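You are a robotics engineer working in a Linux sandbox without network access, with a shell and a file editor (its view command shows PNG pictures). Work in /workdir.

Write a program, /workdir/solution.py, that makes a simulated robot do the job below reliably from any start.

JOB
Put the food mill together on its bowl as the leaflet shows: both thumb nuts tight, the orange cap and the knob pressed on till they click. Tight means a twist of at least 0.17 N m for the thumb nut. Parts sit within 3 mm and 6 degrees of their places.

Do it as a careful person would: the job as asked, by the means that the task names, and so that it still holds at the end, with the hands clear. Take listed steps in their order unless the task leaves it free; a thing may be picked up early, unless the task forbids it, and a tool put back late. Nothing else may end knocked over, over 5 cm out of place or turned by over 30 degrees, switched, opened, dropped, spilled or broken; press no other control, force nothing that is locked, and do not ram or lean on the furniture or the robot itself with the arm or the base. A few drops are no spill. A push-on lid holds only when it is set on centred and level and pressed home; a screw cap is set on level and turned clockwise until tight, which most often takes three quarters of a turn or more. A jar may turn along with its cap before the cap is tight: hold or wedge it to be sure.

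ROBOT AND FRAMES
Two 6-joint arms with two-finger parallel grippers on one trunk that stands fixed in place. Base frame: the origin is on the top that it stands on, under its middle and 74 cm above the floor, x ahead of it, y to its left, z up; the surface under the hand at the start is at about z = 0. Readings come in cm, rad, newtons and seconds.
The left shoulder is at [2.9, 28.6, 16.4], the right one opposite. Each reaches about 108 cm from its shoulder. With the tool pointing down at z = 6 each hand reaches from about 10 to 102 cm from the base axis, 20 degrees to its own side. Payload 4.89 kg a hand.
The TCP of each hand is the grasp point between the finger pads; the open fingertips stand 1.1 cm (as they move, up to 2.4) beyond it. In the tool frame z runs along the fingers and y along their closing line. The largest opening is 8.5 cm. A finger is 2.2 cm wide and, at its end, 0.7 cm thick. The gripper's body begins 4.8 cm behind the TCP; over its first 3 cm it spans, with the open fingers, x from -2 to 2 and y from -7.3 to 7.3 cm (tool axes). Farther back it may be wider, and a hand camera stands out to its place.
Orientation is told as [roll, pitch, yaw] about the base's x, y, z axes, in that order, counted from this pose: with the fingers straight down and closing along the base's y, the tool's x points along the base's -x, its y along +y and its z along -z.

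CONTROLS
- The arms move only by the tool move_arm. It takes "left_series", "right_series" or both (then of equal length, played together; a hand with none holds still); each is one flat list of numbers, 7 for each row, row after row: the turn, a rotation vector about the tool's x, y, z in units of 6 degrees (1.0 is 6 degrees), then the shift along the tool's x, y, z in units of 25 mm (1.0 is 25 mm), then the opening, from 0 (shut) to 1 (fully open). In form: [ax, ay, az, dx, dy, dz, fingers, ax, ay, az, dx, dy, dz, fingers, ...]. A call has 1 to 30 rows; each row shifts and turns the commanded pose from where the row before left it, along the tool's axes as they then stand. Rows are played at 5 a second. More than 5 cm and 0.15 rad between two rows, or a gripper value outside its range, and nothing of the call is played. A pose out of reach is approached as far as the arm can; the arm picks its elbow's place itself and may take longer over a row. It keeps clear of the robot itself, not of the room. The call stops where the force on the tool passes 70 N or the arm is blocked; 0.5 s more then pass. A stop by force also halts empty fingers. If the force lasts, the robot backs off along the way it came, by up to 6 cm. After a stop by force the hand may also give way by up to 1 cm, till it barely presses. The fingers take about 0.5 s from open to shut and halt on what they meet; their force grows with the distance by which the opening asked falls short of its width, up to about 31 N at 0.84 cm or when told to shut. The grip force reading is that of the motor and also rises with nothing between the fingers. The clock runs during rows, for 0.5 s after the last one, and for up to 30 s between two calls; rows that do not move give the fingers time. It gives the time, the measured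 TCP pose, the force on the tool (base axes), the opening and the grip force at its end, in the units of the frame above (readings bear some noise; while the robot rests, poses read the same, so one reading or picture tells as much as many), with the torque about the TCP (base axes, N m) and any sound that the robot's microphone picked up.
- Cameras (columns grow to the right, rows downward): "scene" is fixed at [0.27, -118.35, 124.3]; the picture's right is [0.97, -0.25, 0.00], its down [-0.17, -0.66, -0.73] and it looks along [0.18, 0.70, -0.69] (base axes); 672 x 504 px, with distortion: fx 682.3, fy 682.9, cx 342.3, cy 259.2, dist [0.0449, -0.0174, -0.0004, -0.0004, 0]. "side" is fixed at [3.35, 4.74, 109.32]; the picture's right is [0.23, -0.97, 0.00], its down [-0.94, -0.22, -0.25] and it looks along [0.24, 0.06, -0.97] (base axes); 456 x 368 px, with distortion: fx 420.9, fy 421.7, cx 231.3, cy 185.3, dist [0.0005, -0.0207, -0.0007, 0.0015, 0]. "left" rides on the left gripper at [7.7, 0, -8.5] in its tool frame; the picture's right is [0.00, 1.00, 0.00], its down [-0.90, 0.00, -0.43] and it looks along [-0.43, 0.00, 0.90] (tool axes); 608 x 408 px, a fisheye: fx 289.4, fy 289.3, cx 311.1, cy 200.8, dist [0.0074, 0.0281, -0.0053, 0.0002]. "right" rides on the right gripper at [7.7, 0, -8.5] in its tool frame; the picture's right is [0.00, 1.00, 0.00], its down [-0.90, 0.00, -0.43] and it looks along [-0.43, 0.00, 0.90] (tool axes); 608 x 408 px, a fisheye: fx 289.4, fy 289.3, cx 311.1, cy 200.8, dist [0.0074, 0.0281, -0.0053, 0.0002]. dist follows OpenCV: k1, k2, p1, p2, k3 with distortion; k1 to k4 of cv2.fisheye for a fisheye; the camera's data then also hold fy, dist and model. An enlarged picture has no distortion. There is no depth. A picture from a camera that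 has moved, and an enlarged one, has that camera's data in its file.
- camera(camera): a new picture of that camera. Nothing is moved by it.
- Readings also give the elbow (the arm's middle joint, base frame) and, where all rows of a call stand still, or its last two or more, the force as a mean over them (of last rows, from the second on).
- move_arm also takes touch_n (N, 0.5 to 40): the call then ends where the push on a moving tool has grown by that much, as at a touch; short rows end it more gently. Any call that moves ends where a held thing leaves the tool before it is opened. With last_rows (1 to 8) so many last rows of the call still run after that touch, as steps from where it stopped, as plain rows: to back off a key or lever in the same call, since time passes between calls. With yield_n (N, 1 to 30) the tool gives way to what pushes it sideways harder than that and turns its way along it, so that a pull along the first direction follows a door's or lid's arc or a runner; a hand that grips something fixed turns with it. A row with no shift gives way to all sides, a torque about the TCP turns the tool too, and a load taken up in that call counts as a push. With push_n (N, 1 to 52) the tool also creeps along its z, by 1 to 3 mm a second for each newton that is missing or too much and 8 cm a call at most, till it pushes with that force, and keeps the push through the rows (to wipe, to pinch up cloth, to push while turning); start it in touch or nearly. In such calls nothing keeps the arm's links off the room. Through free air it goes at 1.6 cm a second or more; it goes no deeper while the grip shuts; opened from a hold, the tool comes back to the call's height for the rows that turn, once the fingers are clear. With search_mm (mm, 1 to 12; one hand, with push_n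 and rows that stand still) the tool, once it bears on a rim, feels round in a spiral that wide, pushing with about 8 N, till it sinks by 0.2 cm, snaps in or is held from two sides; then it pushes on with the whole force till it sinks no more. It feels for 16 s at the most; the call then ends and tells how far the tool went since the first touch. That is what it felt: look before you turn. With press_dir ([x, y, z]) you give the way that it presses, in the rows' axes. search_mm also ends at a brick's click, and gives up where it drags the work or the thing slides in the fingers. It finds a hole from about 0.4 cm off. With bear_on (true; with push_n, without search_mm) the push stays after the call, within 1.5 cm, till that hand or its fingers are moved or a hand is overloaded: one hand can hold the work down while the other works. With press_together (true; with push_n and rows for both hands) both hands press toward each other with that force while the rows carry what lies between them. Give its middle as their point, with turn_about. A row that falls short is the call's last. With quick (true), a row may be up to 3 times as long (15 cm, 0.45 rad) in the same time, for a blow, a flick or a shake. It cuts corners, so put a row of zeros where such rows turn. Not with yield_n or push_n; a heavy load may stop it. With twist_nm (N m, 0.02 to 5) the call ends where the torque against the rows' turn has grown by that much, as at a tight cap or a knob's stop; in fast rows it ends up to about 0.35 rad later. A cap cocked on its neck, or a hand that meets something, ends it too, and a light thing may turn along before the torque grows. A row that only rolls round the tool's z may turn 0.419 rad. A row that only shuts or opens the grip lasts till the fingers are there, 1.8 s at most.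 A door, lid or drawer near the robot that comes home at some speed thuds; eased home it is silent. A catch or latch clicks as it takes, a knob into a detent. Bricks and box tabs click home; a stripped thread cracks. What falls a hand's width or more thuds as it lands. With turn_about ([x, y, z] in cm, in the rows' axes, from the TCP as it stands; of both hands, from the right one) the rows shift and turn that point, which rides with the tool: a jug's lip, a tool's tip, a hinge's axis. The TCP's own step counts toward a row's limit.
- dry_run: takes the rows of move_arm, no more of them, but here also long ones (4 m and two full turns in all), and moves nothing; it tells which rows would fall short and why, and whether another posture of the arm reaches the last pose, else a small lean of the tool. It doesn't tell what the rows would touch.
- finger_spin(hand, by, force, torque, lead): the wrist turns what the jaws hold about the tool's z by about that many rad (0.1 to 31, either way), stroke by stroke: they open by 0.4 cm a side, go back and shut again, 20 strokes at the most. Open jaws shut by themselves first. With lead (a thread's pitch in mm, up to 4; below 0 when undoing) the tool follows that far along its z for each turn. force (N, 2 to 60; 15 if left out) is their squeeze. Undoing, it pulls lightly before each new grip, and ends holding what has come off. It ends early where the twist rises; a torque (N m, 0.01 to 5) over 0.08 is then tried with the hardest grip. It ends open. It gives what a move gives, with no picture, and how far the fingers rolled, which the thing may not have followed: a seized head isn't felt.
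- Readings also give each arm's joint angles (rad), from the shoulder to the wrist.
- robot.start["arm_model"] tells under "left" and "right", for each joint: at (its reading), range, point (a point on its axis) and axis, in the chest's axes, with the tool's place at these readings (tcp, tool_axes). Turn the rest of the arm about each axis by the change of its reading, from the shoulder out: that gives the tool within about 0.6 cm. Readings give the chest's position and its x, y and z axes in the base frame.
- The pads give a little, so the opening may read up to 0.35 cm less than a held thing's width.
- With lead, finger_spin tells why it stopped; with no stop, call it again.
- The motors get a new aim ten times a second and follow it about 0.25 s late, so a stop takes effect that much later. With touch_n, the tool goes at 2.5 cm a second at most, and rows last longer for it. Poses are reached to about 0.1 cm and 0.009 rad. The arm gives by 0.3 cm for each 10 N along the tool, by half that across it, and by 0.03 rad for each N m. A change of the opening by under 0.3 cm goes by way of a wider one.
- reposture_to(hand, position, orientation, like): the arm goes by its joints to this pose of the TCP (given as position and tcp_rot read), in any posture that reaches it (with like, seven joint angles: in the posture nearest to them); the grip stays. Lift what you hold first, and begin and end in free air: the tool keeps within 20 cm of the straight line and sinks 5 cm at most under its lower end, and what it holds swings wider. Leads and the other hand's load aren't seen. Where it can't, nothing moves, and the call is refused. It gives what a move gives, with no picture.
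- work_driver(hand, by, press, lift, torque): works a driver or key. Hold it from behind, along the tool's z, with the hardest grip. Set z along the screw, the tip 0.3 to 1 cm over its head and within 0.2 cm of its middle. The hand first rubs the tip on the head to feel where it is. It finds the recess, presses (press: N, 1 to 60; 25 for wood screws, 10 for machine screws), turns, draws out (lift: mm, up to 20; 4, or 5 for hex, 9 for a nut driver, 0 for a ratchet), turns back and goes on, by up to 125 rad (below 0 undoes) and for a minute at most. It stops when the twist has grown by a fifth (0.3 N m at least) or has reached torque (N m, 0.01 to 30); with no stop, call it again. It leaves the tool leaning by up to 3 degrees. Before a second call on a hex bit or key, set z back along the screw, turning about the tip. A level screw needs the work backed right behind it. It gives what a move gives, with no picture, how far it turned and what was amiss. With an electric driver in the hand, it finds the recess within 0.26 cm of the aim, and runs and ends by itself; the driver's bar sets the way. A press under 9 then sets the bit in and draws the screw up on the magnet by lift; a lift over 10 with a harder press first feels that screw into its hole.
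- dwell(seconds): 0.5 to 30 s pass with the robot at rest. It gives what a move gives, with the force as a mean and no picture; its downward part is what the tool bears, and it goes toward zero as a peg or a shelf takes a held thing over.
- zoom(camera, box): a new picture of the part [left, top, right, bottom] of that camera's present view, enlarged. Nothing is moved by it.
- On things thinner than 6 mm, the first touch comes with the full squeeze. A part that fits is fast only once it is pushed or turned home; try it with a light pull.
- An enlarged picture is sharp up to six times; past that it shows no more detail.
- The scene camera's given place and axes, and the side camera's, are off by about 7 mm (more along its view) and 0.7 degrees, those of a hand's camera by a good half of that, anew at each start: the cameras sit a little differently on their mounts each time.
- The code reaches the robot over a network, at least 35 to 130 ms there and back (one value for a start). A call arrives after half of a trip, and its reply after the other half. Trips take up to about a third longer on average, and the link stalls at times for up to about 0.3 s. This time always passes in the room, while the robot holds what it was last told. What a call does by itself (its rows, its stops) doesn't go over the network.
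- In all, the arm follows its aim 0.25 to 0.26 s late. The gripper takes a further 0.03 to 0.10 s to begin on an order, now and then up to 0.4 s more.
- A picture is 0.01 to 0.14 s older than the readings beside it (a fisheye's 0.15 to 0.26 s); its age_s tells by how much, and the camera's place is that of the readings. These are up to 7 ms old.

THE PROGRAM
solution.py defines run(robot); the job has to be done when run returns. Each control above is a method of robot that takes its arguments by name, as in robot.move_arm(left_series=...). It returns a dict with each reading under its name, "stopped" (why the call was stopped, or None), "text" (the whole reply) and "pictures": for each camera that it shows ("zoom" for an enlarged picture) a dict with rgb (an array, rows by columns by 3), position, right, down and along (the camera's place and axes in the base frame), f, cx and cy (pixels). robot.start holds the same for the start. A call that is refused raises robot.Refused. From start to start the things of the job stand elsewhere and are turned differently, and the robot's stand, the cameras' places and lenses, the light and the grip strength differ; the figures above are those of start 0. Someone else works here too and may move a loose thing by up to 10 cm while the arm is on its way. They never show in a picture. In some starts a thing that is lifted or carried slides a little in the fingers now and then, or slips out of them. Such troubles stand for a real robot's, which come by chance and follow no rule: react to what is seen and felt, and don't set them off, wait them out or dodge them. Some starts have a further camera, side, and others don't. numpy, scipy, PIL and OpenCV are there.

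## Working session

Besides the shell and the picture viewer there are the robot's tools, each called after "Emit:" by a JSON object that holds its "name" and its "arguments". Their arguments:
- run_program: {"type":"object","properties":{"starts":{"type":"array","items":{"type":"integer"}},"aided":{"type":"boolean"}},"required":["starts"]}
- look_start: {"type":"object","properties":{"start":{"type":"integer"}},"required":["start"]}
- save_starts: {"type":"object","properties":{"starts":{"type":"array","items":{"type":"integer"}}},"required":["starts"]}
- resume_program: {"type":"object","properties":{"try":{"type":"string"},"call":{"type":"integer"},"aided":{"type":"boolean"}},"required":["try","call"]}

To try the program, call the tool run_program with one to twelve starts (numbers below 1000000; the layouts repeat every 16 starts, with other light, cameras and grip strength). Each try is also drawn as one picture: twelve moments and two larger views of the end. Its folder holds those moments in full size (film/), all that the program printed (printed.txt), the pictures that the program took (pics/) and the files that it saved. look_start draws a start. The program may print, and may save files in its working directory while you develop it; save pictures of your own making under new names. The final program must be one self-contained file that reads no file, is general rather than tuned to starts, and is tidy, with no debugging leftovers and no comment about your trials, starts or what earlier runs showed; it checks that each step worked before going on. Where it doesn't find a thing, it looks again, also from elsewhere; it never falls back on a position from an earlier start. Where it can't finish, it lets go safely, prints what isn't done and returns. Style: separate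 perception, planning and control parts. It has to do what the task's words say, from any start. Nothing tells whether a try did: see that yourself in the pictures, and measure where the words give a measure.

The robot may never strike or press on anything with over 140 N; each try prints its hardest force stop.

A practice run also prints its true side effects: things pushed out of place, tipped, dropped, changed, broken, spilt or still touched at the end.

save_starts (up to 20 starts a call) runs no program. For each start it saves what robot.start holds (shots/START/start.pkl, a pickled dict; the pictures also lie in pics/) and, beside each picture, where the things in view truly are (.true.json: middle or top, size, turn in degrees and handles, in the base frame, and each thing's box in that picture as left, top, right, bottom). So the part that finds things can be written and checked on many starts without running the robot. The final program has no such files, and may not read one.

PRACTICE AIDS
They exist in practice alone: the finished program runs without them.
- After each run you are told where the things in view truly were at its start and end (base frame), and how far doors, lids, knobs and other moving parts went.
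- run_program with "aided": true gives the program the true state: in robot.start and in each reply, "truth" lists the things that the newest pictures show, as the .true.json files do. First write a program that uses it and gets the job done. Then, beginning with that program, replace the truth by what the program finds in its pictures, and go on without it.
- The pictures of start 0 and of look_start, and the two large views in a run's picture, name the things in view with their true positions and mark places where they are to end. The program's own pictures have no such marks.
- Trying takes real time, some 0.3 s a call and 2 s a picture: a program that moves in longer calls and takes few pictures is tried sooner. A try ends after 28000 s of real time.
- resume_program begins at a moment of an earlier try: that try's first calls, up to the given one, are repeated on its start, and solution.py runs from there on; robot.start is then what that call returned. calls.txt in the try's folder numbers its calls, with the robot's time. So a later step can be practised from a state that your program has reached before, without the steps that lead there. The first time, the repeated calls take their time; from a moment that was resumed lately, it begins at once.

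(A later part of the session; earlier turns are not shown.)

View /workdir/v/a.png

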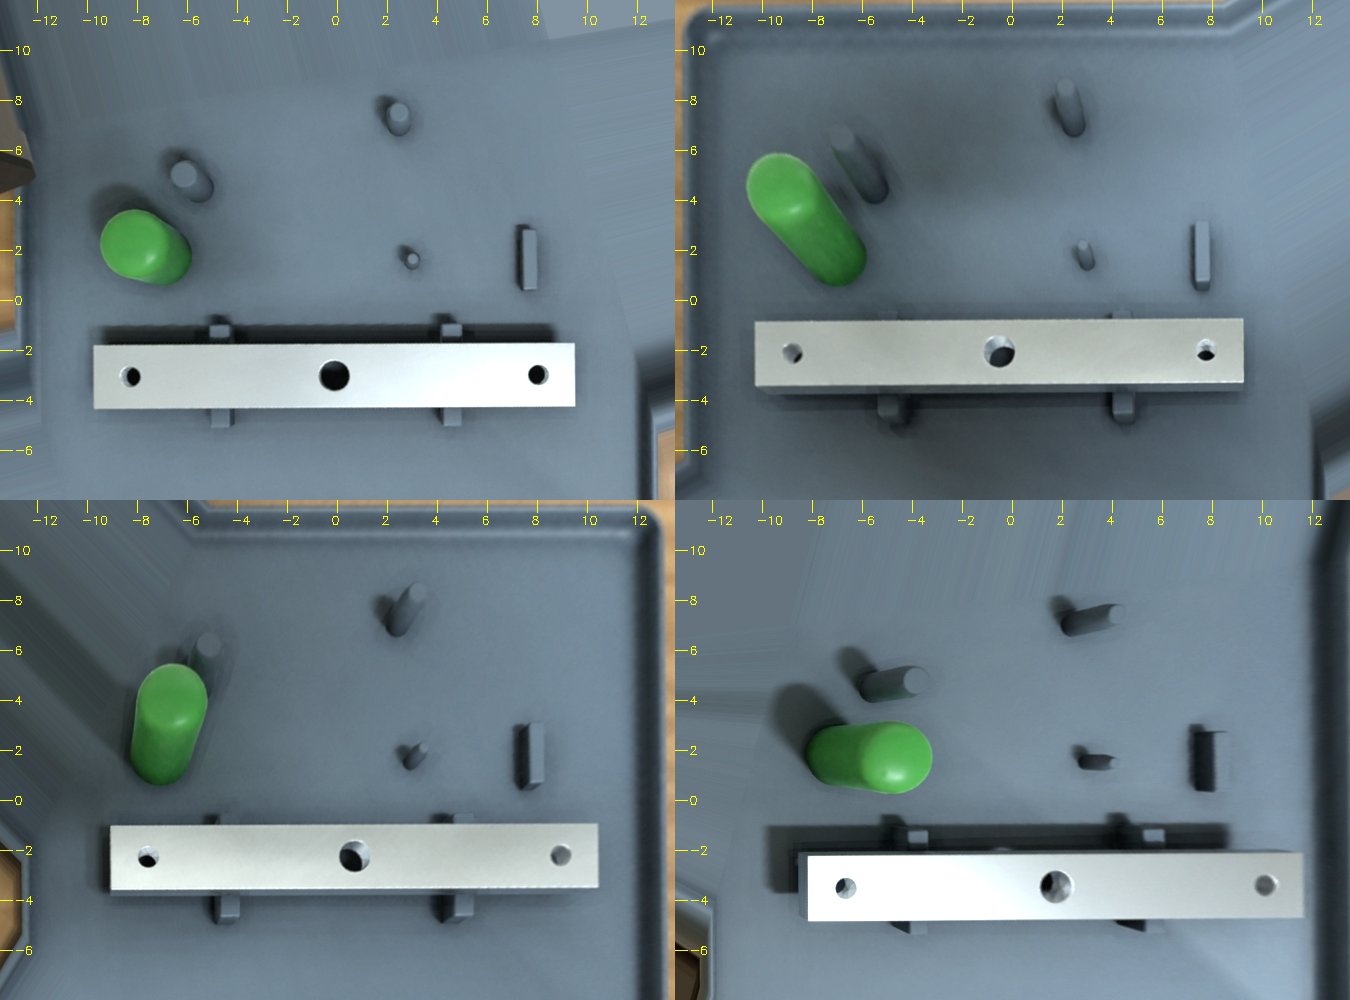

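```bash
cd /workdir && wc -l src/*.py dev/*.py && cat src/s1_geom.py src/s1b_parts.py
```

```text
  173 src/s1_geom.py
   99 src/s1b_parts.py
  187 src/s2_see.py
  284 src/s3_plan.py
  104 src/s4_ctrl.py
   17 dev/an1.py
   91 dev/ba1.py
   70 dev/base.py
   17 dev/c1.py
   41 dev/c2.py
   10 dev/c3.py
   16 dev/e1.py
   32 dev/e2.py
   30 dev/e3.py
   20 dev/e4.py
   41 dev/e5.py
   15 dev/f1.py
   20 dev/f2.py
   23 dev/f3.py
   12 dev/f4.py
   62 dev/fitdims.py
   45 dev/lib.py
    7 dev/mk.py
    4 dev/mk0.py
   16 dev/mont.py
   36 dev/rect.py
   15 dev/room.py
    8 dev/shots.py
   21 dev/t1.py
   32 dev/wrap.py
  126 dev/x1.py
    6 dev/y1.py
   12 dev/y2.py
   19 dev/y3.py
    8 dev/y4.py
   14 dev/y5.py
    5 dev/y6.py
    8 dev/y7.py
    5 dev/y8.py
   14 dev/y9.py
   11 dev/z1.py
 1776 total
"""Assembles the food mill on its bowl, as the leaflet shows.

Lengths are in cm, angles in rad, and a pose is a 4 x 4 matrix in the base frame.
The file has five parts: geometry, perception, planning, control and the job.
"""
import itertools
from dataclasses import dataclass
from functools import cached_property

import cv2
import numpy as np
from scipy.sparse.csgraph import dijkstra
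from scipy.spatial import cKDTree
from scipy.spatial.transform import Rotation


class Trouble(Exception):
    """A step did not work out."""


# =============================================================================
# Geometry: poses, meshes and the parts of the mill
# =============================================================================

UP = np.array([0.0, 0.0, 1.0])


def pose(position=(0, 0, 0), rotation=None):
    matrix = np.eye(4)
    matrix[:3, 3] = position
    if rotation is not None:
        matrix[:3, :3] = rotation
    return matrix


def shift(x=0.0, y=0.0, z=0.0):
    return pose((x, y, z))


def turn(x=0.0, y=0.0, z=0.0):
    """The pose that turns by the rotation vector (x, y, z)."""
    return pose(rotation=Rotation.from_rotvec([x, y, z]).as_matrix())


def inverse(frame):
    back = frame[:3, :3].T
    return pose(-back @ frame[:3, 3], back)


def apply(frame, points):
    return np.asarray(points, float) @ frame[:3, :3].T + frame[:3, 3]


def turn_vector(frame):
    return Rotation.from_matrix(frame[:3, :3]).as_rotvec()


def unit(vectors):
    return vectors / np.maximum(np.linalg.norm(vectors, axis=-1, keepdims=True), 1e-12)


def wrap(angle, period=2 * np.pi):
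    return (angle + period / 2) % period - period / 2


def yaw_of(frame):
    return np.arctan2(frame[1, 0], frame[0, 0])


def lean_of(frame):
    return np.arccos(np.clip(frame[2, 2], -1, 1))


def upright(position, yaw=0.0):
    return shift(*position) @ turn(z=yaw)


def lathe(profile, sides=48, x=0.0, phase=0.0):
    """Vertex grid of an (r, z) profile, listed anticlockwise, spun about an upright axis."""
    angle = phase + 2 * np.pi * np.arange(sides) / sides
    r, z = np.array(profile, float).T[:, :, None]
    return np.stack([x + r * np.cos(angle), r * np.sin(angle), z + 0 * angle], -1)


def rod(radius, foot, top, tip=0.0, **placing):
    """Vertex grid of a cylinder whose upper end may taper."""
    end = [(radius, top - 1.5 * tip), (radius - tip, top)] if tip else [(radius, top)]
    return lathe([(0, foot), (radius, foot), *end, (0, top)], **placing)


def ring(radius, z, **placing):
    return lathe([(radius, z)], **placing)[0]


def tube(inner, outer, foot, top, **placing):
    return lathe([(inner, foot), (outer, foot), (outer, top), (inner, top), (inner, foot)], **placing)


def fluted(grid, flutes, depth):
    angle = np.arctan2(grid[..., 1:2], grid[..., :1])
    return grid * (1 - depth * np.sin(flutes * angle / 2) ** 2 * [1, 1, 0])


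def block(xs, ys, zs):
    """Vertex grid of a box, given its three ranges."""
    grid = rod(np.sqrt(0.5), *zs, sides=4, phase=np.pi / 4)
    return grid * [np.ptp(xs), np.ptp(ys), 1] + [np.mean(xs), np.mean(ys), 0]


def screw_blade(radii, span, heights, thickness, steps=24):
    """Vertex grid of a blade that winds round the z axis."""
    sections = []
    for angle, z in zip(np.linspace(*span, steps + 1), np.linspace(*heights, steps + 1)):
        corners = [(radii[0], z - thickness), (radii[0], z), (radii[1], z), (radii[1], z - thickness)]
        sections.append([(r * np.cos(angle), r * np.sin(angle), h) for r, h in corners])
    grid = np.array(sections)
    first, last = (np.broadcast_to(grid[i].mean(0), (1, 4, 3)) for i in (0, -1))
    return np.concatenate([first, grid, last])


class Mesh:
    """Solids given as vertex grids, with the edges that can show in a picture.

    Marks are the rims of holes in a flat top face, given as closed lines.
    """

    def __init__(self, *grids, marks=()):
        triangles, edges, normals, sharp = [], [], [], []
        for grid in grids:
            beside = np.roll(grid, -1, 1)
            a, b, c, d = grid[:-1], beside[:-1], beside[1:], grid[1:]
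            face = unit(np.cross(c - a, d - b))
            triangles += [np.stack(t, -2).reshape(-1, 3, 3) for t in ((a, b, c), (a, c, d))]
            rings = len(face) if np.allclose(grid[0], grid[-1]) else len(face) - 1
            for start, end, axis, count in ((b, c, 1, len(face)), (c, d, 0, rings)):
                other = np.roll(face, -1, axis)
                convex = (np.cross(face, other) * (end - start)).sum(-1) > 0
                edges.append(np.stack([start, end], -2)[:count])
                normals.append(np.stack([face, other], -2)[:count])
                sharp.append((convex & ((face * other).sum(-1) < 0.55))[:count].ravel())
        for line in marks:
            edges.append(np.stack([line, np.roll(line, -1, 0)], 1))
            normals.append(np.broadcast_to(UP, edges[-1].shape))
            sharp.append(np.ones(len(line), bool))
        self.triangles = np.concatenate(triangles)
        self.edges = np.concatenate([e.reshape(-1, 2, 3) for e in edges])
        self.normals = np.concatenate([n.reshape(-1, 2, 3) for n in normals])
        self.sharp = np.concatenate(sharp)
        self.low, self.high = self.edges.min((0, 1)), self.edges.max((0, 1))
        self.middle = (self.low + self.high) / 2
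        self.radius = np.linalg.norm(self.edges - self.middle, axis=-1).max()

    @cached_property
    def cloud(self):
        """Points all over the surface, about 3 mm apart."""
        a, b, c = self.triangles.transpose(1, 0, 2)
        counts = np.ceil(20 * np.linalg.norm(np.cross(b - a, c - a), axis=1)).astype(int)
        corners = np.repeat(self.triangles, counts, axis=0)
        shares = np.random.default_rng(0).dirichlet([0.6] * 3, len(corners))
        points = np.einsum("nk,nkj->nj", shares, corners)
        return points[np.unique(np.round(points / 0.3), axis=0, return_index=True)[1]]

    def contour(self, eye, spacing):
        """Edge numbers and places along them of evenly spread outline and crease points."""
        facing = np.einsum("ekj,ej->ek", self.normals, eye - self.edges.mean(1)) > 0
        shown = np.flatnonzero((facing[:, 0] != facing[:, 1]) | (facing.all(1) & self.sharp))
        along = self.edges[shown, 1] - self.edges[shown, 0]
        length = np.linalg.norm(np.cross(along, unit(eye - self.edges[shown, 0])), axis=1)
        ends = np.cumsum(length)
        stations = np.arange(spacing / 2, ends[-1], spacing)
        index = np.searchsorted(ends, stations)
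        return shown[index], 1 - (ends[index] - stations) / length[index]



@dataclass(eq=False)
class Part:
    """A kind of thing on the bench. Its origin is at the foot of its axis."""

    name: str
    mesh: Mesh
    tint: str
    period: float = 0.0  # the turn about its axis that leaves it unchanged; 0 if it is round
    width: float = 0.0  # between the fingers
    grip_height: float = 0.0
    grip_depths: tuple = ()  # how far the fingertips may reach past that height, best first
    travel: float = 0.0  # from first meeting the mill to its seat
    other_rests: tuple = ()  # how it can lie after a fall


@dataclass(eq=False)
class Thing:
    """One thing on the bench, where it is believed to be and where it belongs."""

    part: Part
    host: "Thing" = None
    seat: np.ndarray = None  # its place in the host's frame
    pose: np.ndarray = None
    seated: bool = False

    @property
    def middle(self):
        return apply(self.pose, self.part.mesh.middle)


def lying(height, angle=np.pi / 2):
    return shift(z=height) @ turn(y=angle)


def tray_mesh(length, width):
    x, y = length / 2, width / 2
    corners = np.array([[1, 1, 0], [-1, 1, 0], [-1, -1, 0], [1, -1, 0]])
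    profile = [(-x, 0), (0, 0), (0, 1.2), (-0.5, 1.2), (-0.6, 0.4), (-y, 0.4)]
    return Mesh(np.array([corners * [max(x + r, 0), max(y + r, 0), 0] + z * UP for r, z in profile]))


STUD = 7.7
HEX = {"sides": 6, "phase": np.pi / 6}

BOWL = Part("bowl", Mesh(lathe(
    [(0, 0), (4.9, 0), (6.03, 3.4), (6.06, 7), (5.7, 6.95), (5.7, 3.4), (5.1, 0.44), (0, 0.44)])), "cream")
HOPPER = Part("hopper", Mesh(
    lathe([(4.4, 0), (5.12, 0), (5.42, 1.82), (6.33, 1.82), (6.33, 2.2), (5.45, 2.2), (6.58, 7),
           (6.34, 7), (5, 0.4), (4.4, 0.4), (4.4, 0)]),
    block((6.42, 8.98), (-1.2, 1.2), (6.38, 6.98)), block((-8.98, -6.42), (-1.2, 1.2), (6.38, 6.98)),
    rod(0.3, 6.9, 8.32, 0.1, sides=16, x=STUD), rod(0.3, 6.9, 8.32, 0.1, sides=16, x=-STUD),
    block((-1.07, 1.07), (-13.5, -6.2), (4.6, 5.9))),
    "white", 2 * np.pi, width=0.3, grip_height=7.0, grip_depths=(2.8,), travel=1.9)
SIEVE = Part("sieve disc", Mesh(rod(4.9, 0, 0.3), rod(0.6, 0.1, 2.5, 0.12, sides=24)),
             "steel", width=1.2, grip_height=1.7, grip_depths=(1.0, 0.5), travel=7.0)
PADDLE = Part("paddle", Mesh(
    screw_blade((0.9, 4.6), np.radians([60, 300]), (0.33, 2.17), 0.2), rod(1.1, 0, 2.65, sides=24),
    rod(0.495, 1, 6.92, sides=16), rod(0.46, 6.8, 8.34, **HEX), rod(0.32, 8.2, 9.35, 0.1, sides=16)),
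    "green", 2 * np.pi, width=1.0, grip_height=5.4, grip_depths=(1.5, 0.8), travel=6.5,
    other_rests=tuple(lying(4.4, 2.08) @ turn(z=a) for a in np.radians([-90, 90, 135, 180, 225])))
SLEEVE = Part("sleeve", Mesh(tube(0.54, 0.88, 0, 3.5, sides=32)),
              "black", width=1.76, grip_height=2.3, grip_depths=(1.0, 0.5), travel=6.7,
              other_rests=(lying(0.88),))
BRIDGE = Part("bridge bar", Mesh(
    block((-9.1, 9.1), (-1.2, 1.2), (0, 0.6)),
    marks=[ring(0.53, 0.6), ring(0.38, 0.6, x=STUD), ring(0.38, 0.6, x=-STUD)]),
    "steel", np.pi, width=2.4, grip_height=0.3, grip_depths=(0.7, 0.1), travel=3.1)
NUT = Part("thumb nut", Mesh(fluted(tube(0.36, 1.24, 0.4, 1.6), 12, 0.08), tube(0.36, 0.7, 0, 0.42, sides=24)),
           "green", np.pi / 6, width=2.4, grip_height=1.1, grip_depths=(0.75, 0.45, 0.15), travel=0.8,
           other_rests=(lying(1.2), lying(1.6, np.pi)))
CRANK = Part("crank", Mesh(
    rod(1.1, 0, 1.43, sides=32), block((0.7, 5.7), (-0.78, 0.78), (0.72, 1.33)),
    rod(0.39, 1.2, 2.85, 0.1, sides=16, x=4.6), marks=[ring(0.5, 1.43, **HEX)]),
    "steel", 2 * np.pi, width=2.2, grip_height=0.9, grip_depths=(0.65, 0.3), travel=2.5)
CAP = Part("orange cap", Mesh(lathe([(0, 0), (0.9, 0), (0.9, 1.45), (0.85, 1.56), (0.75, 1.6), (0, 1.6)], 32)),
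           "orange", width=1.8, grip_height=1.1, grip_depths=(0.8, 0.45, 0.15), travel=1.0,
           other_rests=(lying(0.9), lying(1.6, np.pi)))
KNOB = Part("knob", Mesh(lathe([(0, 0), (1.22, 0), (1.24, 2.8), (1.1, 3.05), (0.7, 3.22), (0, 3.3)], 32)),
            "green", width=2.45, grip_height=1.9, grip_depths=(1.3, 0.5), travel=1.5,
            other_rests=(lying(1.23),))
LARGE_TRAY = Part("large tray", tray_mesh(30, 22), "blue", np.pi)
SMALL_TRAY = Part("small tray", tray_mesh(25, 22), "blue", np.pi)


def mill_things():
    """The bowl and the parts that go on it, in the leaflet's order."""
    bowl = Thing(BOWL)
    hopper = Thing(HOPPER, bowl, shift(z=5.18))
    sieve = Thing(SIEVE, hopper, shift(z=0.4))
    paddle = Thing(PADDLE, sieve, shift(z=0.3))
    sleeve = Thing(SLEEVE, paddle, shift(z=2.65))
    bridge = Thing(BRIDGE, hopper, shift(z=7.0))
    nuts = [Thing(NUT, hopper, shift(x, 0, 7.6)) for x in (STUD, -STUD)]
    crank = Thing(CRANK, paddle, shift(z=6.92))
    cap = Thing(CAP, crank, shift(z=1.43))
    knob = Thing(KNOB, crank, shift(4.6, 0, 1.33))
    return [bowl, hopper, sieve, paddle, sleeve, bridge, *nuts, crank, cap, knob]
```

```bash
cd /workdir && cat src/s2_see.py src/s3_plan.py
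```

```text
# =============================================================================
# Perception: cameras, contour fitting, calibration and search
# =============================================================================

CAMERA_MOUNT = shift(7.68, 0, -8.44) @ turn(y=-0.445) @ turn(z=np.pi / 2)
TONE_WEIGHTS = {"green": (0.6, 2, 3), "orange": (0.6, 2, 3)}


class View:
    """An enlarged (pinhole) picture with the poses of the tool and camera that took it."""

    def __init__(self, picture, tool, mount):
        self.rgb = np.ascontiguousarray(picture["rgb"])
        self.f = picture["f"]
        self.centre = np.array([picture["cx"], picture["cy"]])
        self.tool = tool
        self.camera = tool @ mount
        self.size = np.array(self.rgb.shape[1::-1])
        self.screen = np.zeros((0, 3, 3))  # triangles of what is in the way
        self._tones = {}

    @property
    def eye(self):
        return self.camera[:3, 3]

    def project(self, points):
        local = apply(inverse(self.camera), points)
        return self.f * local[..., :2] / np.maximum(local[..., 2:], 1e-3) + self.centre

    def rays(self, pixels):
        flat = (np.asarray(pixels, float) - self.centre) / self.f
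        return np.concatenate([flat, np.ones_like(flat[..., :1])], -1) @ self.camera[:3, :3].T

    def on_level(self, pixels, height):
        rays = self.rays(pixels)
        return self.eye + rays * (height - self.eye[2]) / np.minimum(rays[..., 2:], -1e-6)

    def scale(self, point):
        """Pixels for each cm at that point."""
        return self.f / max(apply(inverse(self.camera), point)[2], 1.0)

    def contains(self, pixels, border=2):
        return ((pixels >= border) & (pixels < self.size - 1 - border)).all(-1)

    def tones(self, blur=1.0):
        """Log brightness, red against blue, and green against both: shadows touch only the first."""
        blur = round(blur * 2) / 2
        if blur not in self._tones:
            smooth = cv2.GaussianBlur(self.rgb.astype(np.float32), (0, 0), blur)
            mix = np.array([[0.3, 0.5, 0.2], [1, 0, -1], [-0.5, 1, -0.5]], np.float32)
            self._tones[blur] = cv2.transform(np.log(smooth + 8), mix)
        return self._tones[blur]

    def sample(self, image, pixels):
        flat = np.asarray(pixels, np.float32).reshape(-1, 2)
        rows = np.pad(flat, ((0, -len(flat) % 1024), (0, 0))).reshape(-1, 1024, 2)
        values = cv2.remap(image, rows, None, cv2.INTER_LINEAR, borderMode=cv2.BORDER_REPLICATE)
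        return values.reshape(-1, *image.shape[2:])[:len(flat)].reshape(pixels.shape[:-1] + image.shape[2:])


def hidden(view, points, triangles, slack=0.015):
    """Which points lie behind one of the triangles (all in the base frame)."""
    corners = apply(inverse(view.camera), triangles)
    local = apply(inverse(view.camera), points)
    a, b, c = corners.transpose(1, 0, 2)
    normal = np.cross(b - a, c - a)
    reach = np.einsum("ij,ij->i", normal, a)
    front = reach < -1e-9
    a, b, c, normal, reach = a[front], b[front], c[front], normal[front], reach[front]
    rays = unit(local)
    inside = np.ones((len(points), len(a)), bool)
    for first, second in ((a, b), (b, c), (c, a)):
        inside &= rays @ unit(np.cross(second, first)).T > 2e-5
    point, face = np.nonzero(inside)
    depth = reach[face] / np.einsum("ij,ij->i", rays[point], normal[face])
    behind = np.zeros(len(points), bool)
    behind[point[depth < np.linalg.norm(local[point], axis=1) - slack]] = True
    return behind


class Outline:
    """The contour points of a mesh that one view shows, in the mesh's own frame."""

    def __init__(self, mesh, frame, view, count=400):
        self.view = view
        eye = apply(inverse(frame), view.eye)
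        spacing = max(3 / view.scale(apply(frame, mesh.middle)), 6 * np.ptp(mesh.edges) / count)
        edge, share = mesh.contour(eye, spacing)
        along = mesh.edges[edge, 1] - mesh.edges[edge, 0]
        points = mesh.edges[edge, 0] + share[:, None] * along
        world = apply(frame, points)
        triangles = np.concatenate([apply(frame, mesh.triangles), view.screen])
        shown = view.contains(view.project(world), 4) & ~hidden(view, world, triangles)
        self.points, self.edge, self.share = points[shown], edge[shown], share[shown]
        ahead = view.project(apply(frame, self.points + 0.01 * unit(along[shown])))
        self.along = unit(ahead - self.pixels(frame))
        self.across = self.along[:, ::-1] * [1, -1]

    def pixels(self, frame):
        return self.view.project(apply(frame, self.points))

    def find_edges(self, frame, reach, weights, keep=4):
        """Looks across the contour for edges: their offsets in pixels and their strengths."""
        self.anchor = self.pixels(frame)
        offsets = np.arange(-reach - 2, reach + 3)
        pixels = (self.anchor[:, None, None] + offsets[:, None, None] * self.across[:, None, None]
                  + np.array([-2, 0, 2])[:, None] * self.along[:, None, None])
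        profile = self.view.sample(self.view.tones(), pixels).mean(2)
        slope = np.linalg.norm((profile[:, 2:] - profile[:, :-2]) * weights, axis=-1)
        left, middle, right = slope[:, :-2], slope[:, 1:-1], slope[:, 2:]
        peaks = np.where((middle >= left) & (middle > right), middle, 0)
        place = offsets[2:-2] + 0.5 * (left - right) / np.minimum(left - 2 * middle + right, -1e-9)
        best = np.argsort(-peaks, axis=1)[:, :keep]
        strength = np.take_along_axis(peaks, best, 1)
        self.strength = strength ** 2 / (strength ** 2 + 0.07 ** 2)
        self.strength *= np.sqrt(strength / (strength.max(1, keepdims=True, initial=0) + 1e-9))
        self.found = np.where(strength > 0, np.take_along_axis(place, best, 1), 0)

    def offsets(self, frame):
        return ((self.pixels(frame) - self.anchor) * self.across).sum(1)

    def match(self, frame, width):
        """For each point, the miss to its likeliest edge and the weight that this deserves."""
        miss = self.found - self.offsets(frame)[:, None]
        weight = self.strength * np.exp(-0.5 * (miss / width) ** 2)
        best = weight.argmax(1)[:, None]
        return np.take_along_axis(miss, best, 1)[:, 0], np.take_along_axis(weight, best, 1)[:, 0]


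def nudged(frame, step, basis):
    """The pose after a shift and a small turn, both given in the basis frame."""
    return basis @ shift(*step[:3]) @ turn(*step[3:6]) @ inverse(basis) @ frame


def track(part, placing, spread, views, reach):
    """Finds the parameters of `placing(parameters, view)` that lay the part's contours on edges.

    `spread` is their uncertainty about zero, and `reach` is how far the edges are looked for.
    Also returns, for each view, the share of the contour that was found.
    """
    spread = np.asarray(spread, float)
    step = np.zeros(len(spread))
    for span in (reach, reach / 2.5, 0.0):
        tracked = []
        for view in views:
            frame = placing(step, view)
            outline = Outline(part.mesh, frame, view)
            if len(outline.points) >= 8:
                window = max(5, int(span * view.scale(apply(frame, part.mesh.middle))))
                outline.find_edges(frame, window, TONE_WEIGHTS.get(part.tint, (1, 2, 2)))
                slope = [outline.offsets(placing(step + probe, view)) / 1e-4 for probe in 1e-4 * np.eye(len(step))]
                tracked.append((outline, window, np.transpose(slope)))
        for narrowing in (0.7, 0.7, 0.5, 0.5, 0.35, 0.35, 0.3, 0.3):
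            normal, pull = np.diag(spread ** -2.0), -step / spread ** 2
            for outline, window, slope in tracked:
                miss, weight = outline.match(placing(step, outline.view), narrowing * window)
                weight = weight * 25 / len(miss)
                normal += slope.T @ (slope * weight[:, None])
                pull += slope.T @ (weight * miss)
            step = step + np.linalg.solve(normal, pull)
    shares = {o.view: o.match(placing(step, o.view), 2.0)[1].mean() for o, _, _ in tracked}
    return step, np.array([shares.get(view, 0.0) for view in views])


def fit_pose(part, guess, views, spread, reach=0.4, basis=None):
    """The part's pose in the views, and the share of its contour that each of them shows.

    The spread is along and about the axes of the basis, or else the base's, at the part's middle.
    """
    if basis is None:
        basis = pose(apply(guess, part.mesh.middle))
    step, shares = track(part, lambda step, _: nudged(guess, step, basis), spread, views, reach)
    return nudged(guess, step, basis), shares


def fit_mount(part, guess, views, spread):
    """Where the camera sits on the hand, from several views of one part."""
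    basis = pose(apply(guess, part.mesh.middle))

    def placing(step, view):
        camera = nudged(view.camera, step[6:], view.camera)
        return view.camera @ inverse(camera) @ nudged(guess, step, basis)

    step, shares = track(part, placing, [*spread, 0.4, 0.4, 0.4, 0.01, 0.01, 0.01], views, reach=1.0)
    mount = inverse(views[0].tool) @ nudged(views[0].camera, step[6:], views[0].camera)
    return mount, nudged(guess, step, basis), shares


# =============================================================================
# Planning: kinematics, clearance, routes, viewpoints and grips
# =============================================================================

FULL_OPENING = 8.54
FINGERS_DOWN = turn(y=np.pi)


def fingertip(width):
    """How far the fingertips stand beyond the TCP at this opening."""
    return 2.4 - 1.3 * ((width - 0.8) / 7.7) ** 2


def hand_balls(width):
    """Rows of x, y, z and radius that fill the hand, in the tool frame."""
    y, tip = width / 2, fingertip(width)
    half = [(x, y + 0.38, tip - 0.38, 0.38) for x in (-0.8, 0, 0.8)]
    half += [(x, y + 0.65, tip - z, 0.65) for x in (-0.5, 0.5) for z in (1.05, 1.9, 2.8, 3.7)]
    half += [(x, y + 1.0, tip - 5.5, 1.1) for x in (-1, 1)]
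    half += [(0, y + 1.9, tip - 5.3, 1.4), (0, min(y + 3.2, 5.9), tip - 7, 1.7), (0, 4.6, -7.6, 2.6)]
    body = [(0, 0, -7.2, 2.6), (0, 0, -10, 4.6), (8.5, 0, -10.2, 3.4), (5.5, 0, -11.5, 2.8), (-4.7, 0, -10, 3.2)]
    return np.concatenate([half, np.multiply(half, [1, -1, 1, 1]), body])


def hand_mesh(width):
    """What the hand hides from its own camera."""
    y, tip = width / 2, fingertip(width)
    pads = [block((-1.15, 1.15), sorted((side * (y - 0.1), side * (y + 1.4))), (tip - 4.5, tip)) for side in (-1, 1)]
    return Mesh(*pads, block((-2, 2), (-7.5, 7.5), (-8, tip - 4.4)))


class Arm:
    """One arm with its elbow up.

    A state holds the TCP's position, the level part of the tool's z and the last joint's angle,
    so that a straight line between two states never runs into that joint's limit.
    """

    UPPER, FORE, OFFSET, WRIST, TOOL = 42.5, 39.2, 13.4, 10.0, 24.2
    ROLL_LIMIT = 2.95

    def __init__(self, base):
        self.base = np.asarray(base, float)

    def skeleton(self, positions, axes):
        """The wrist's centre and link, the joints before it, and whether the arm reaches."""
        side = -np.sign(self.base[1])
        centre = positions - self.TOOL * axes
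        x, y, _ = (centre - self.base).T
        span = np.hypot(x, y)
        heading = np.arctan2(y, x) - side * np.arcsin(np.minimum(self.OFFSET / span, 1))
        ahead = np.stack([np.cos(heading), np.sin(heading), 0 * heading], 1)
        left = np.cross(UP, ahead)
        link = np.cross(axes, left)
        wrist = centre - self.WRIST * unit(link) - self.OFFSET * side * left
        out, height = ((wrist - self.base) * ahead).sum(1), wrist[:, 2] - self.base[2]
        reach = np.hypot(out, height)
        fold = (self.UPPER ** 2 + reach ** 2 - self.FORE ** 2) / (2 * self.UPPER * reach)
        rise = np.arctan2(height, out) + np.arccos(np.clip(fold, -1, 1))
        elbow = self.base + self.UPPER * (np.cos(rise)[:, None] * ahead + np.sin(rise)[:, None] * UP)
        reached = ((span > self.OFFSET + 4) & (reach > 14) & (reach < self.UPPER + self.FORE - 3)
                   & (rise < 2.9) & (np.linalg.norm(link, axis=1) > 0.4) & (axes[:, 2] < -0.3))
        return centre, unit(link), wrist, elbow, side * left, reached

    def states(self, tools):
        positions, axes = tools[:, :3, 3], tools[:, :3, 2]
        zero = -self.skeleton(positions, axes)[1]
        x = tools[:, :3, 0]
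        roll = np.arctan2((np.cross(zero, x) * axes).sum(1), (zero * x).sum(1))
        return np.column_stack([positions, axes[:, :2], roll])

    def tools(self, states):
        down = -np.sqrt(np.maximum(1 - (states[:, 3:5] ** 2).sum(1), 0))
        axes = unit(np.column_stack([states[:, 3:5], down]))
        zero = -self.skeleton(states[:, :3], axes)[1]
        x = np.cos(states[:, 5:]) * zero + np.sin(states[:, 5:]) * np.cross(axes, zero)
        tools = np.tile(np.eye(4), (len(states), 1, 1))
        tools[:, :3] = np.stack([x, np.cross(axes, x), axes, states[:, :3]], -1)
        return tools

    def balls(self, tools, width):
        """For each tool pose, balls that fill the upper arm, forearm, wrist and hand."""
        axes = tools[:, :3, 2]
        centre, link, wrist, elbow, inward, reached = self.skeleton(tools[:, :3, 3], axes)
        base = np.broadcast_to(self.base, elbow.shape)

        def chain(start, end, count, radius):
            points = np.linspace(start, end, count, axis=1)
            return np.concatenate([points, np.full((len(points), count, 1), radius)], -1)

        upper = [chain(base - 12 * UP, base, 3, 7.0), chain(base, base + 15 * inward, 3, 6.5),
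                 chain(base + 13.8 * inward, elbow + 13.8 * inward, 10, 5.0),
                 chain(elbow, elbow + 15 * inward, 3, 6.5)]
        fore = [chain(elbow, wrist, 9, 4.5)]
        joint = [chain(wrist - 2 * inward, wrist + 13 * inward, 4, 4.6),
                 chain(centre - 12 * link, centre, 4, 4.6), chain(centre - 2 * axes, centre + 11 * axes, 4, 4.6)]
        local = hand_balls(width)
        hand = np.tile(local, (len(tools), 1, 1))
        hand[..., :3] = np.einsum("nij,kj->nki", tools[:, :3, :3], local[:, :3]) + tools[:, None, :3, 3]
        reached &= np.abs(self.states(tools)[:, 5]) < self.ROLL_LIMIT
        return [np.concatenate(group, 1) for group in (upper, fore, joint)] + [hand], reached


def ball_gaps(first, second):
    apart = np.linalg.norm(first[:, :, None, :3] - second[:, None, :, :3], axis=-1)
    return (apart - first[:, :, None, 3] - second[:, None, :, 3]).min((1, 2))


@dataclass
class Room:
    """The fixed surroundings. Until they are measured, they are taken to be close."""

    back: float = 62.0
    left: float = 58.0
    leaflet: np.ndarray = None  # middle of its foot edge, with x pointing to the wall

    SILL_DEPTH, SILL_HEIGHTS = 23.0, (34.5, 39.5)
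    LEAFLET_SIZE, LEAFLET_LEAN = (42.0, 32.7), 0.625

    def boxes(self):
        """Frames with the lower and upper corners of the boxes in them."""
        far, base = 300, np.eye(4)
        boxes = [(base, (-far, -far, -far), (far, far, 0)),
                 (base, (self.back - 0.5, -far, 0), (far, far, far)),
                 (base, (-far, self.left - 1, 0), (far, far, far)),
                 (base, (self.back - self.SILL_DEPTH, -far, self.SILL_HEIGHTS[0]), (far, far, self.SILL_HEIGHTS[1])),
                 (base, (-far, -6, 0), (9, 6, 11)), (base, (-far, -4, 0), (3, 4, far))]
        width, length = self.LEAFLET_SIZE
        if self.leaflet is None:
            foot, width = shift(x=self.back - self.SILL_DEPTH), far
        else:
            foot = self.leaflet
        face = foot @ turn(y=self.LEAFLET_LEAN)
        return boxes + [(face, (-0.3, -width / 2 - 0.3, 0), (20, width / 2 + 0.3, length + 0.5))]


class Space:
    """Tells how clear one arm is of the room, the things, the other arm and itself."""

    AMPLE = 3.0

    def __init__(self, arm, room, things, other_arm):
        self.arm, self.boxes, self.other_arm = arm, room.boxes(), other_arm
        clouds = [apply(thing.pose, thing.part.mesh.cloud) for thing in things]
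        self.tree = cKDTree(np.concatenate([[-UP], *clouds]), balanced_tree=False, compact_nodes=False)

    def gaps_of(self, balls):
        """The clearance of each ball from the room and the things."""
        centres, radii = balls[..., :3], balls[..., 3]
        gaps = np.full(radii.shape, self.AMPLE)
        for frame, low, high in self.boxes:
            local = apply(inverse(frame), centres)
            beyond = np.maximum(low - local, local - high)
            outside = np.linalg.norm(np.maximum(beyond, 0), axis=-1) + np.minimum(beyond.max(-1), 0)
            gaps = np.minimum(gaps, outside - radii)
        for chosen in (radii <= 1.5, radii > 1.5):
            near = chosen & (centres[..., 2] - radii < self.tree.maxes[2] + self.AMPLE)
            if near.any():
                distances = self.tree.query(centres[near], distance_upper_bound=radii[near].max() + self.AMPLE)[0]
                gaps[near] = np.minimum(gaps[near], distances - radii[near])
        return gaps

    def gaps(self, tools, width, load=None):
        """The clearance at each tool pose, given points of what the hand holds in the tool frame."""
        tools = np.reshape(tools, (-1, 4, 4))
        (upper, fore, joint, hand), reached = self.arm.balls(tools, width)
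        bulk = np.concatenate([joint, hand[:, hand[0, :, 3] > 1.2], hand[:, :1]], 1)
        if load is not None:
            points = np.einsum("nij,kj->nki", tools[:, :3, :3], load) + tools[:, None, :3, 3]
            points = np.concatenate([points, np.full((*points.shape[:2], 1), 0.2)], -1)
            hand, bulk = np.concatenate([hand, points], 1), np.concatenate([bulk, points[:, ::8]], 1)
        gaps = [self.gaps_of(np.concatenate([upper[:, 6:], fore, joint], 1)).min(1) - 0.5,
                self.gaps_of(hand).min(1),
                ball_gaps(bulk, upper) - 1, ball_gaps(bulk[:, joint.shape[1]:], fore) - 1,
                ball_gaps(np.concatenate([upper[:, -6:], fore, bulk], 1), self.other_arm[None]) - 2]
        return np.where(reached, np.min(gaps, 0), -self.AMPLE)


STATE_SCALE = np.array([1, 1, 1, 25, 25, 8])


def between(first, second, spacing):
    count = int(np.linalg.norm((second - first) * STATE_SCALE) / spacing) + 2
    return np.linspace(first, second, count)


def plan_route(space, start, goal, width, load=None, cruise=14.0, margin=1.8):
    """The corner states of a clear way between two tool poses, preferably at the cruising height."""
    ends = space.arm.states(np.array([start, goal]))
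    ends[:, 5] = np.clip(ends[:, 5], 0.01 - Arm.ROLL_LIMIT, Arm.ROLL_LIMIT - 0.01)
    end_gaps = space.gaps(space.arm.tools(ends), width, load)

    def clear(states):
        away = np.linalg.norm((states[:, None] - ends) * STATE_SCALE, axis=-1)
        needed = np.minimum((end_gaps - 0.2 + 0.15 * away).min(1), margin)
        return space.gaps(space.arm.tools(states), width, load) >= needed

    near_ends = [end * [1, 1, 1, lean, lean, 1] + [-back, 0, up, 0, 0, 0] for end in ends for lean in (1, 0)
                 for back in (0, 7, 15, 24) for up in (0, 3, 7, 12, 19)]
    scattered = np.random.default_rng(0).uniform([15, -45, 6, -0.5, -0.5, -2.5], [50, 45, 32, 0.5, 0.5, 2.5], (300, 6))
    for extra in (near_ends, np.concatenate([near_ends, scattered])):
        extra = np.unique(np.round(extra, 6), axis=0)
        nodes = np.concatenate([ends, extra[clear(extra)]])
        steps = nodes[:, None] - nodes
        shortfall = np.maximum(cruise - nodes[:, 2], 0)
        costs = (np.linalg.norm(steps * STATE_SCALE, axis=-1) + 3
                 + np.linalg.norm(steps[..., :2], axis=-1) * (shortfall[:, None] + shortfall) / 12)
        checked = set()
        for _ in range(400):
            before = dijkstra(costs, indices=1, return_predecessors=True)[1]
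            if before[0] < 0:
                break
            path = [0]
            while path[-1] != 1:
                path.append(before[path[-1]])
            for a, b in zip(path, path[1:]):
                if (a, b) not in checked and not clear(between(nodes[a], nodes[b], 1.2)).all():
                    costs[a, b] = costs[b, a] = np.inf
                    break
                checked.add((a, b))
            else:
                return nodes[path]
    raise Trouble("there is no clear way for the arm")


def plan_viewpoint(space, start, point, size, distance, tilt, width, avoid=()):
    """A tool pose near `start` that shows the point, from another side than the eyes to avoid."""
    off_axis = turn(x=0.15) @ shift(z=distance)
    tools = np.array([shift(*point) @ turn(z=azimuth) @ turn(x=np.pi + slant) @ inverse(CAMERA_MOUNT @ off_axis)
                      for slant in SLANTS for azimuth in np.radians(np.arange(0, 360, 15))])
    eyes = (tools @ CAMERA_MOUNT)[:, :3, 3]
    sights = unit(eyes - point)
    steps = space.arm.states(tools) - space.arm.states(start[None])
    costs = np.linalg.norm(steps * STATE_SCALE, axis=1) + 60 * np.abs(np.arccos(sights[:, 2]) - tilt)
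    for eye in avoid:
        costs += 300 * np.maximum(0.6 - np.arccos(np.clip(sights @ unit(eye - point), -1, 1)), 0)
    line = point + np.linspace(size + 1.5, distance - 2, 12)[:, None, None] * sights
    hindrance = space.gaps_of(np.concatenate([line, np.zeros((*line.shape[:2], 1))], -1)).min(0)
    gaps = space.gaps(tools, width)
    costs += 40 * np.maximum(1.4 - hindrance, 0) + 10 * (space.AMPLE - gaps)
    return tools[np.argmin(np.where(gaps > 1.5, costs, np.inf))] if (gaps > 1.5).any() else None


SLANTS = -np.radians([5, 20, 35, 50, 62])
FINGER_PLAY = 1.7
LIFT = 3.0


def grips_on(part, pitches=(0,)):
    """Tool poses in the part's frame from which it can be gripped, and what speaks against each."""
    if part is HOPPER:
        along_wall = shift(0, 6.46, 0) @ shift(z=part.grip_height) @ turn(x=-0.24)
        frames = [turn(z=a) @ along_wall @ turn(z=flip) for a in np.radians([0, 20, -20, 45, -45, 135, -135])
                  for flip in (0, np.pi)]
    else:
        yaws = (0, 180) if part in (BRIDGE, CRANK) else range(0, 360, 15)
        frames = [shift(z=part.grip_height) @ turn(z=yaw) for yaw in np.radians(yaws)]
    grips, costs = [], []
    for frame, pitch, (rank, depth) in itertools.product(frames, pitches, enumerate(part.grip_depths)):
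        grips.append(frame @ turn(y=np.radians(pitch)) @ FINGERS_DOWN @ shift(z=depth - fingertip(part.width)))
        costs.append(15 * rank + abs(pitch) / 2)
    return np.array(grips), np.array(costs, float)


def stand_off(part):
    """How far the open hand backs away from a grip to be clear of the part."""
    return part.mesh.high[2] - part.grip_height + part.grip_depths[0] + 2.5


def grip_costs(space, tools, part, lift):
    """What speaks against gripping or letting go at each tool pose; infinite where it is blocked."""
    opening = part.width + FINGER_PLAY
    gaps = space.gaps(tools, opening)
    for share in (1, 0.5):
        for moved in (tools @ shift(z=-share * stand_off(part)), shift(z=share * lift) @ tools):
            free = gaps > 0.12
            if free.any():
                gaps[free] = np.minimum(gaps[free], space.gaps(moved[free], opening))
    body = space.gaps(tools @ shift(z=-stand_off(part)), opening)
    roll = np.abs(space.arm.states(tools)[:, 5])
    costs = 40 * np.maximum(0.35 - gaps, 0) + 8 * np.maximum(2 - body, 0) + 3 * roll
    return np.where(gaps > 0.12, costs, np.inf)
```

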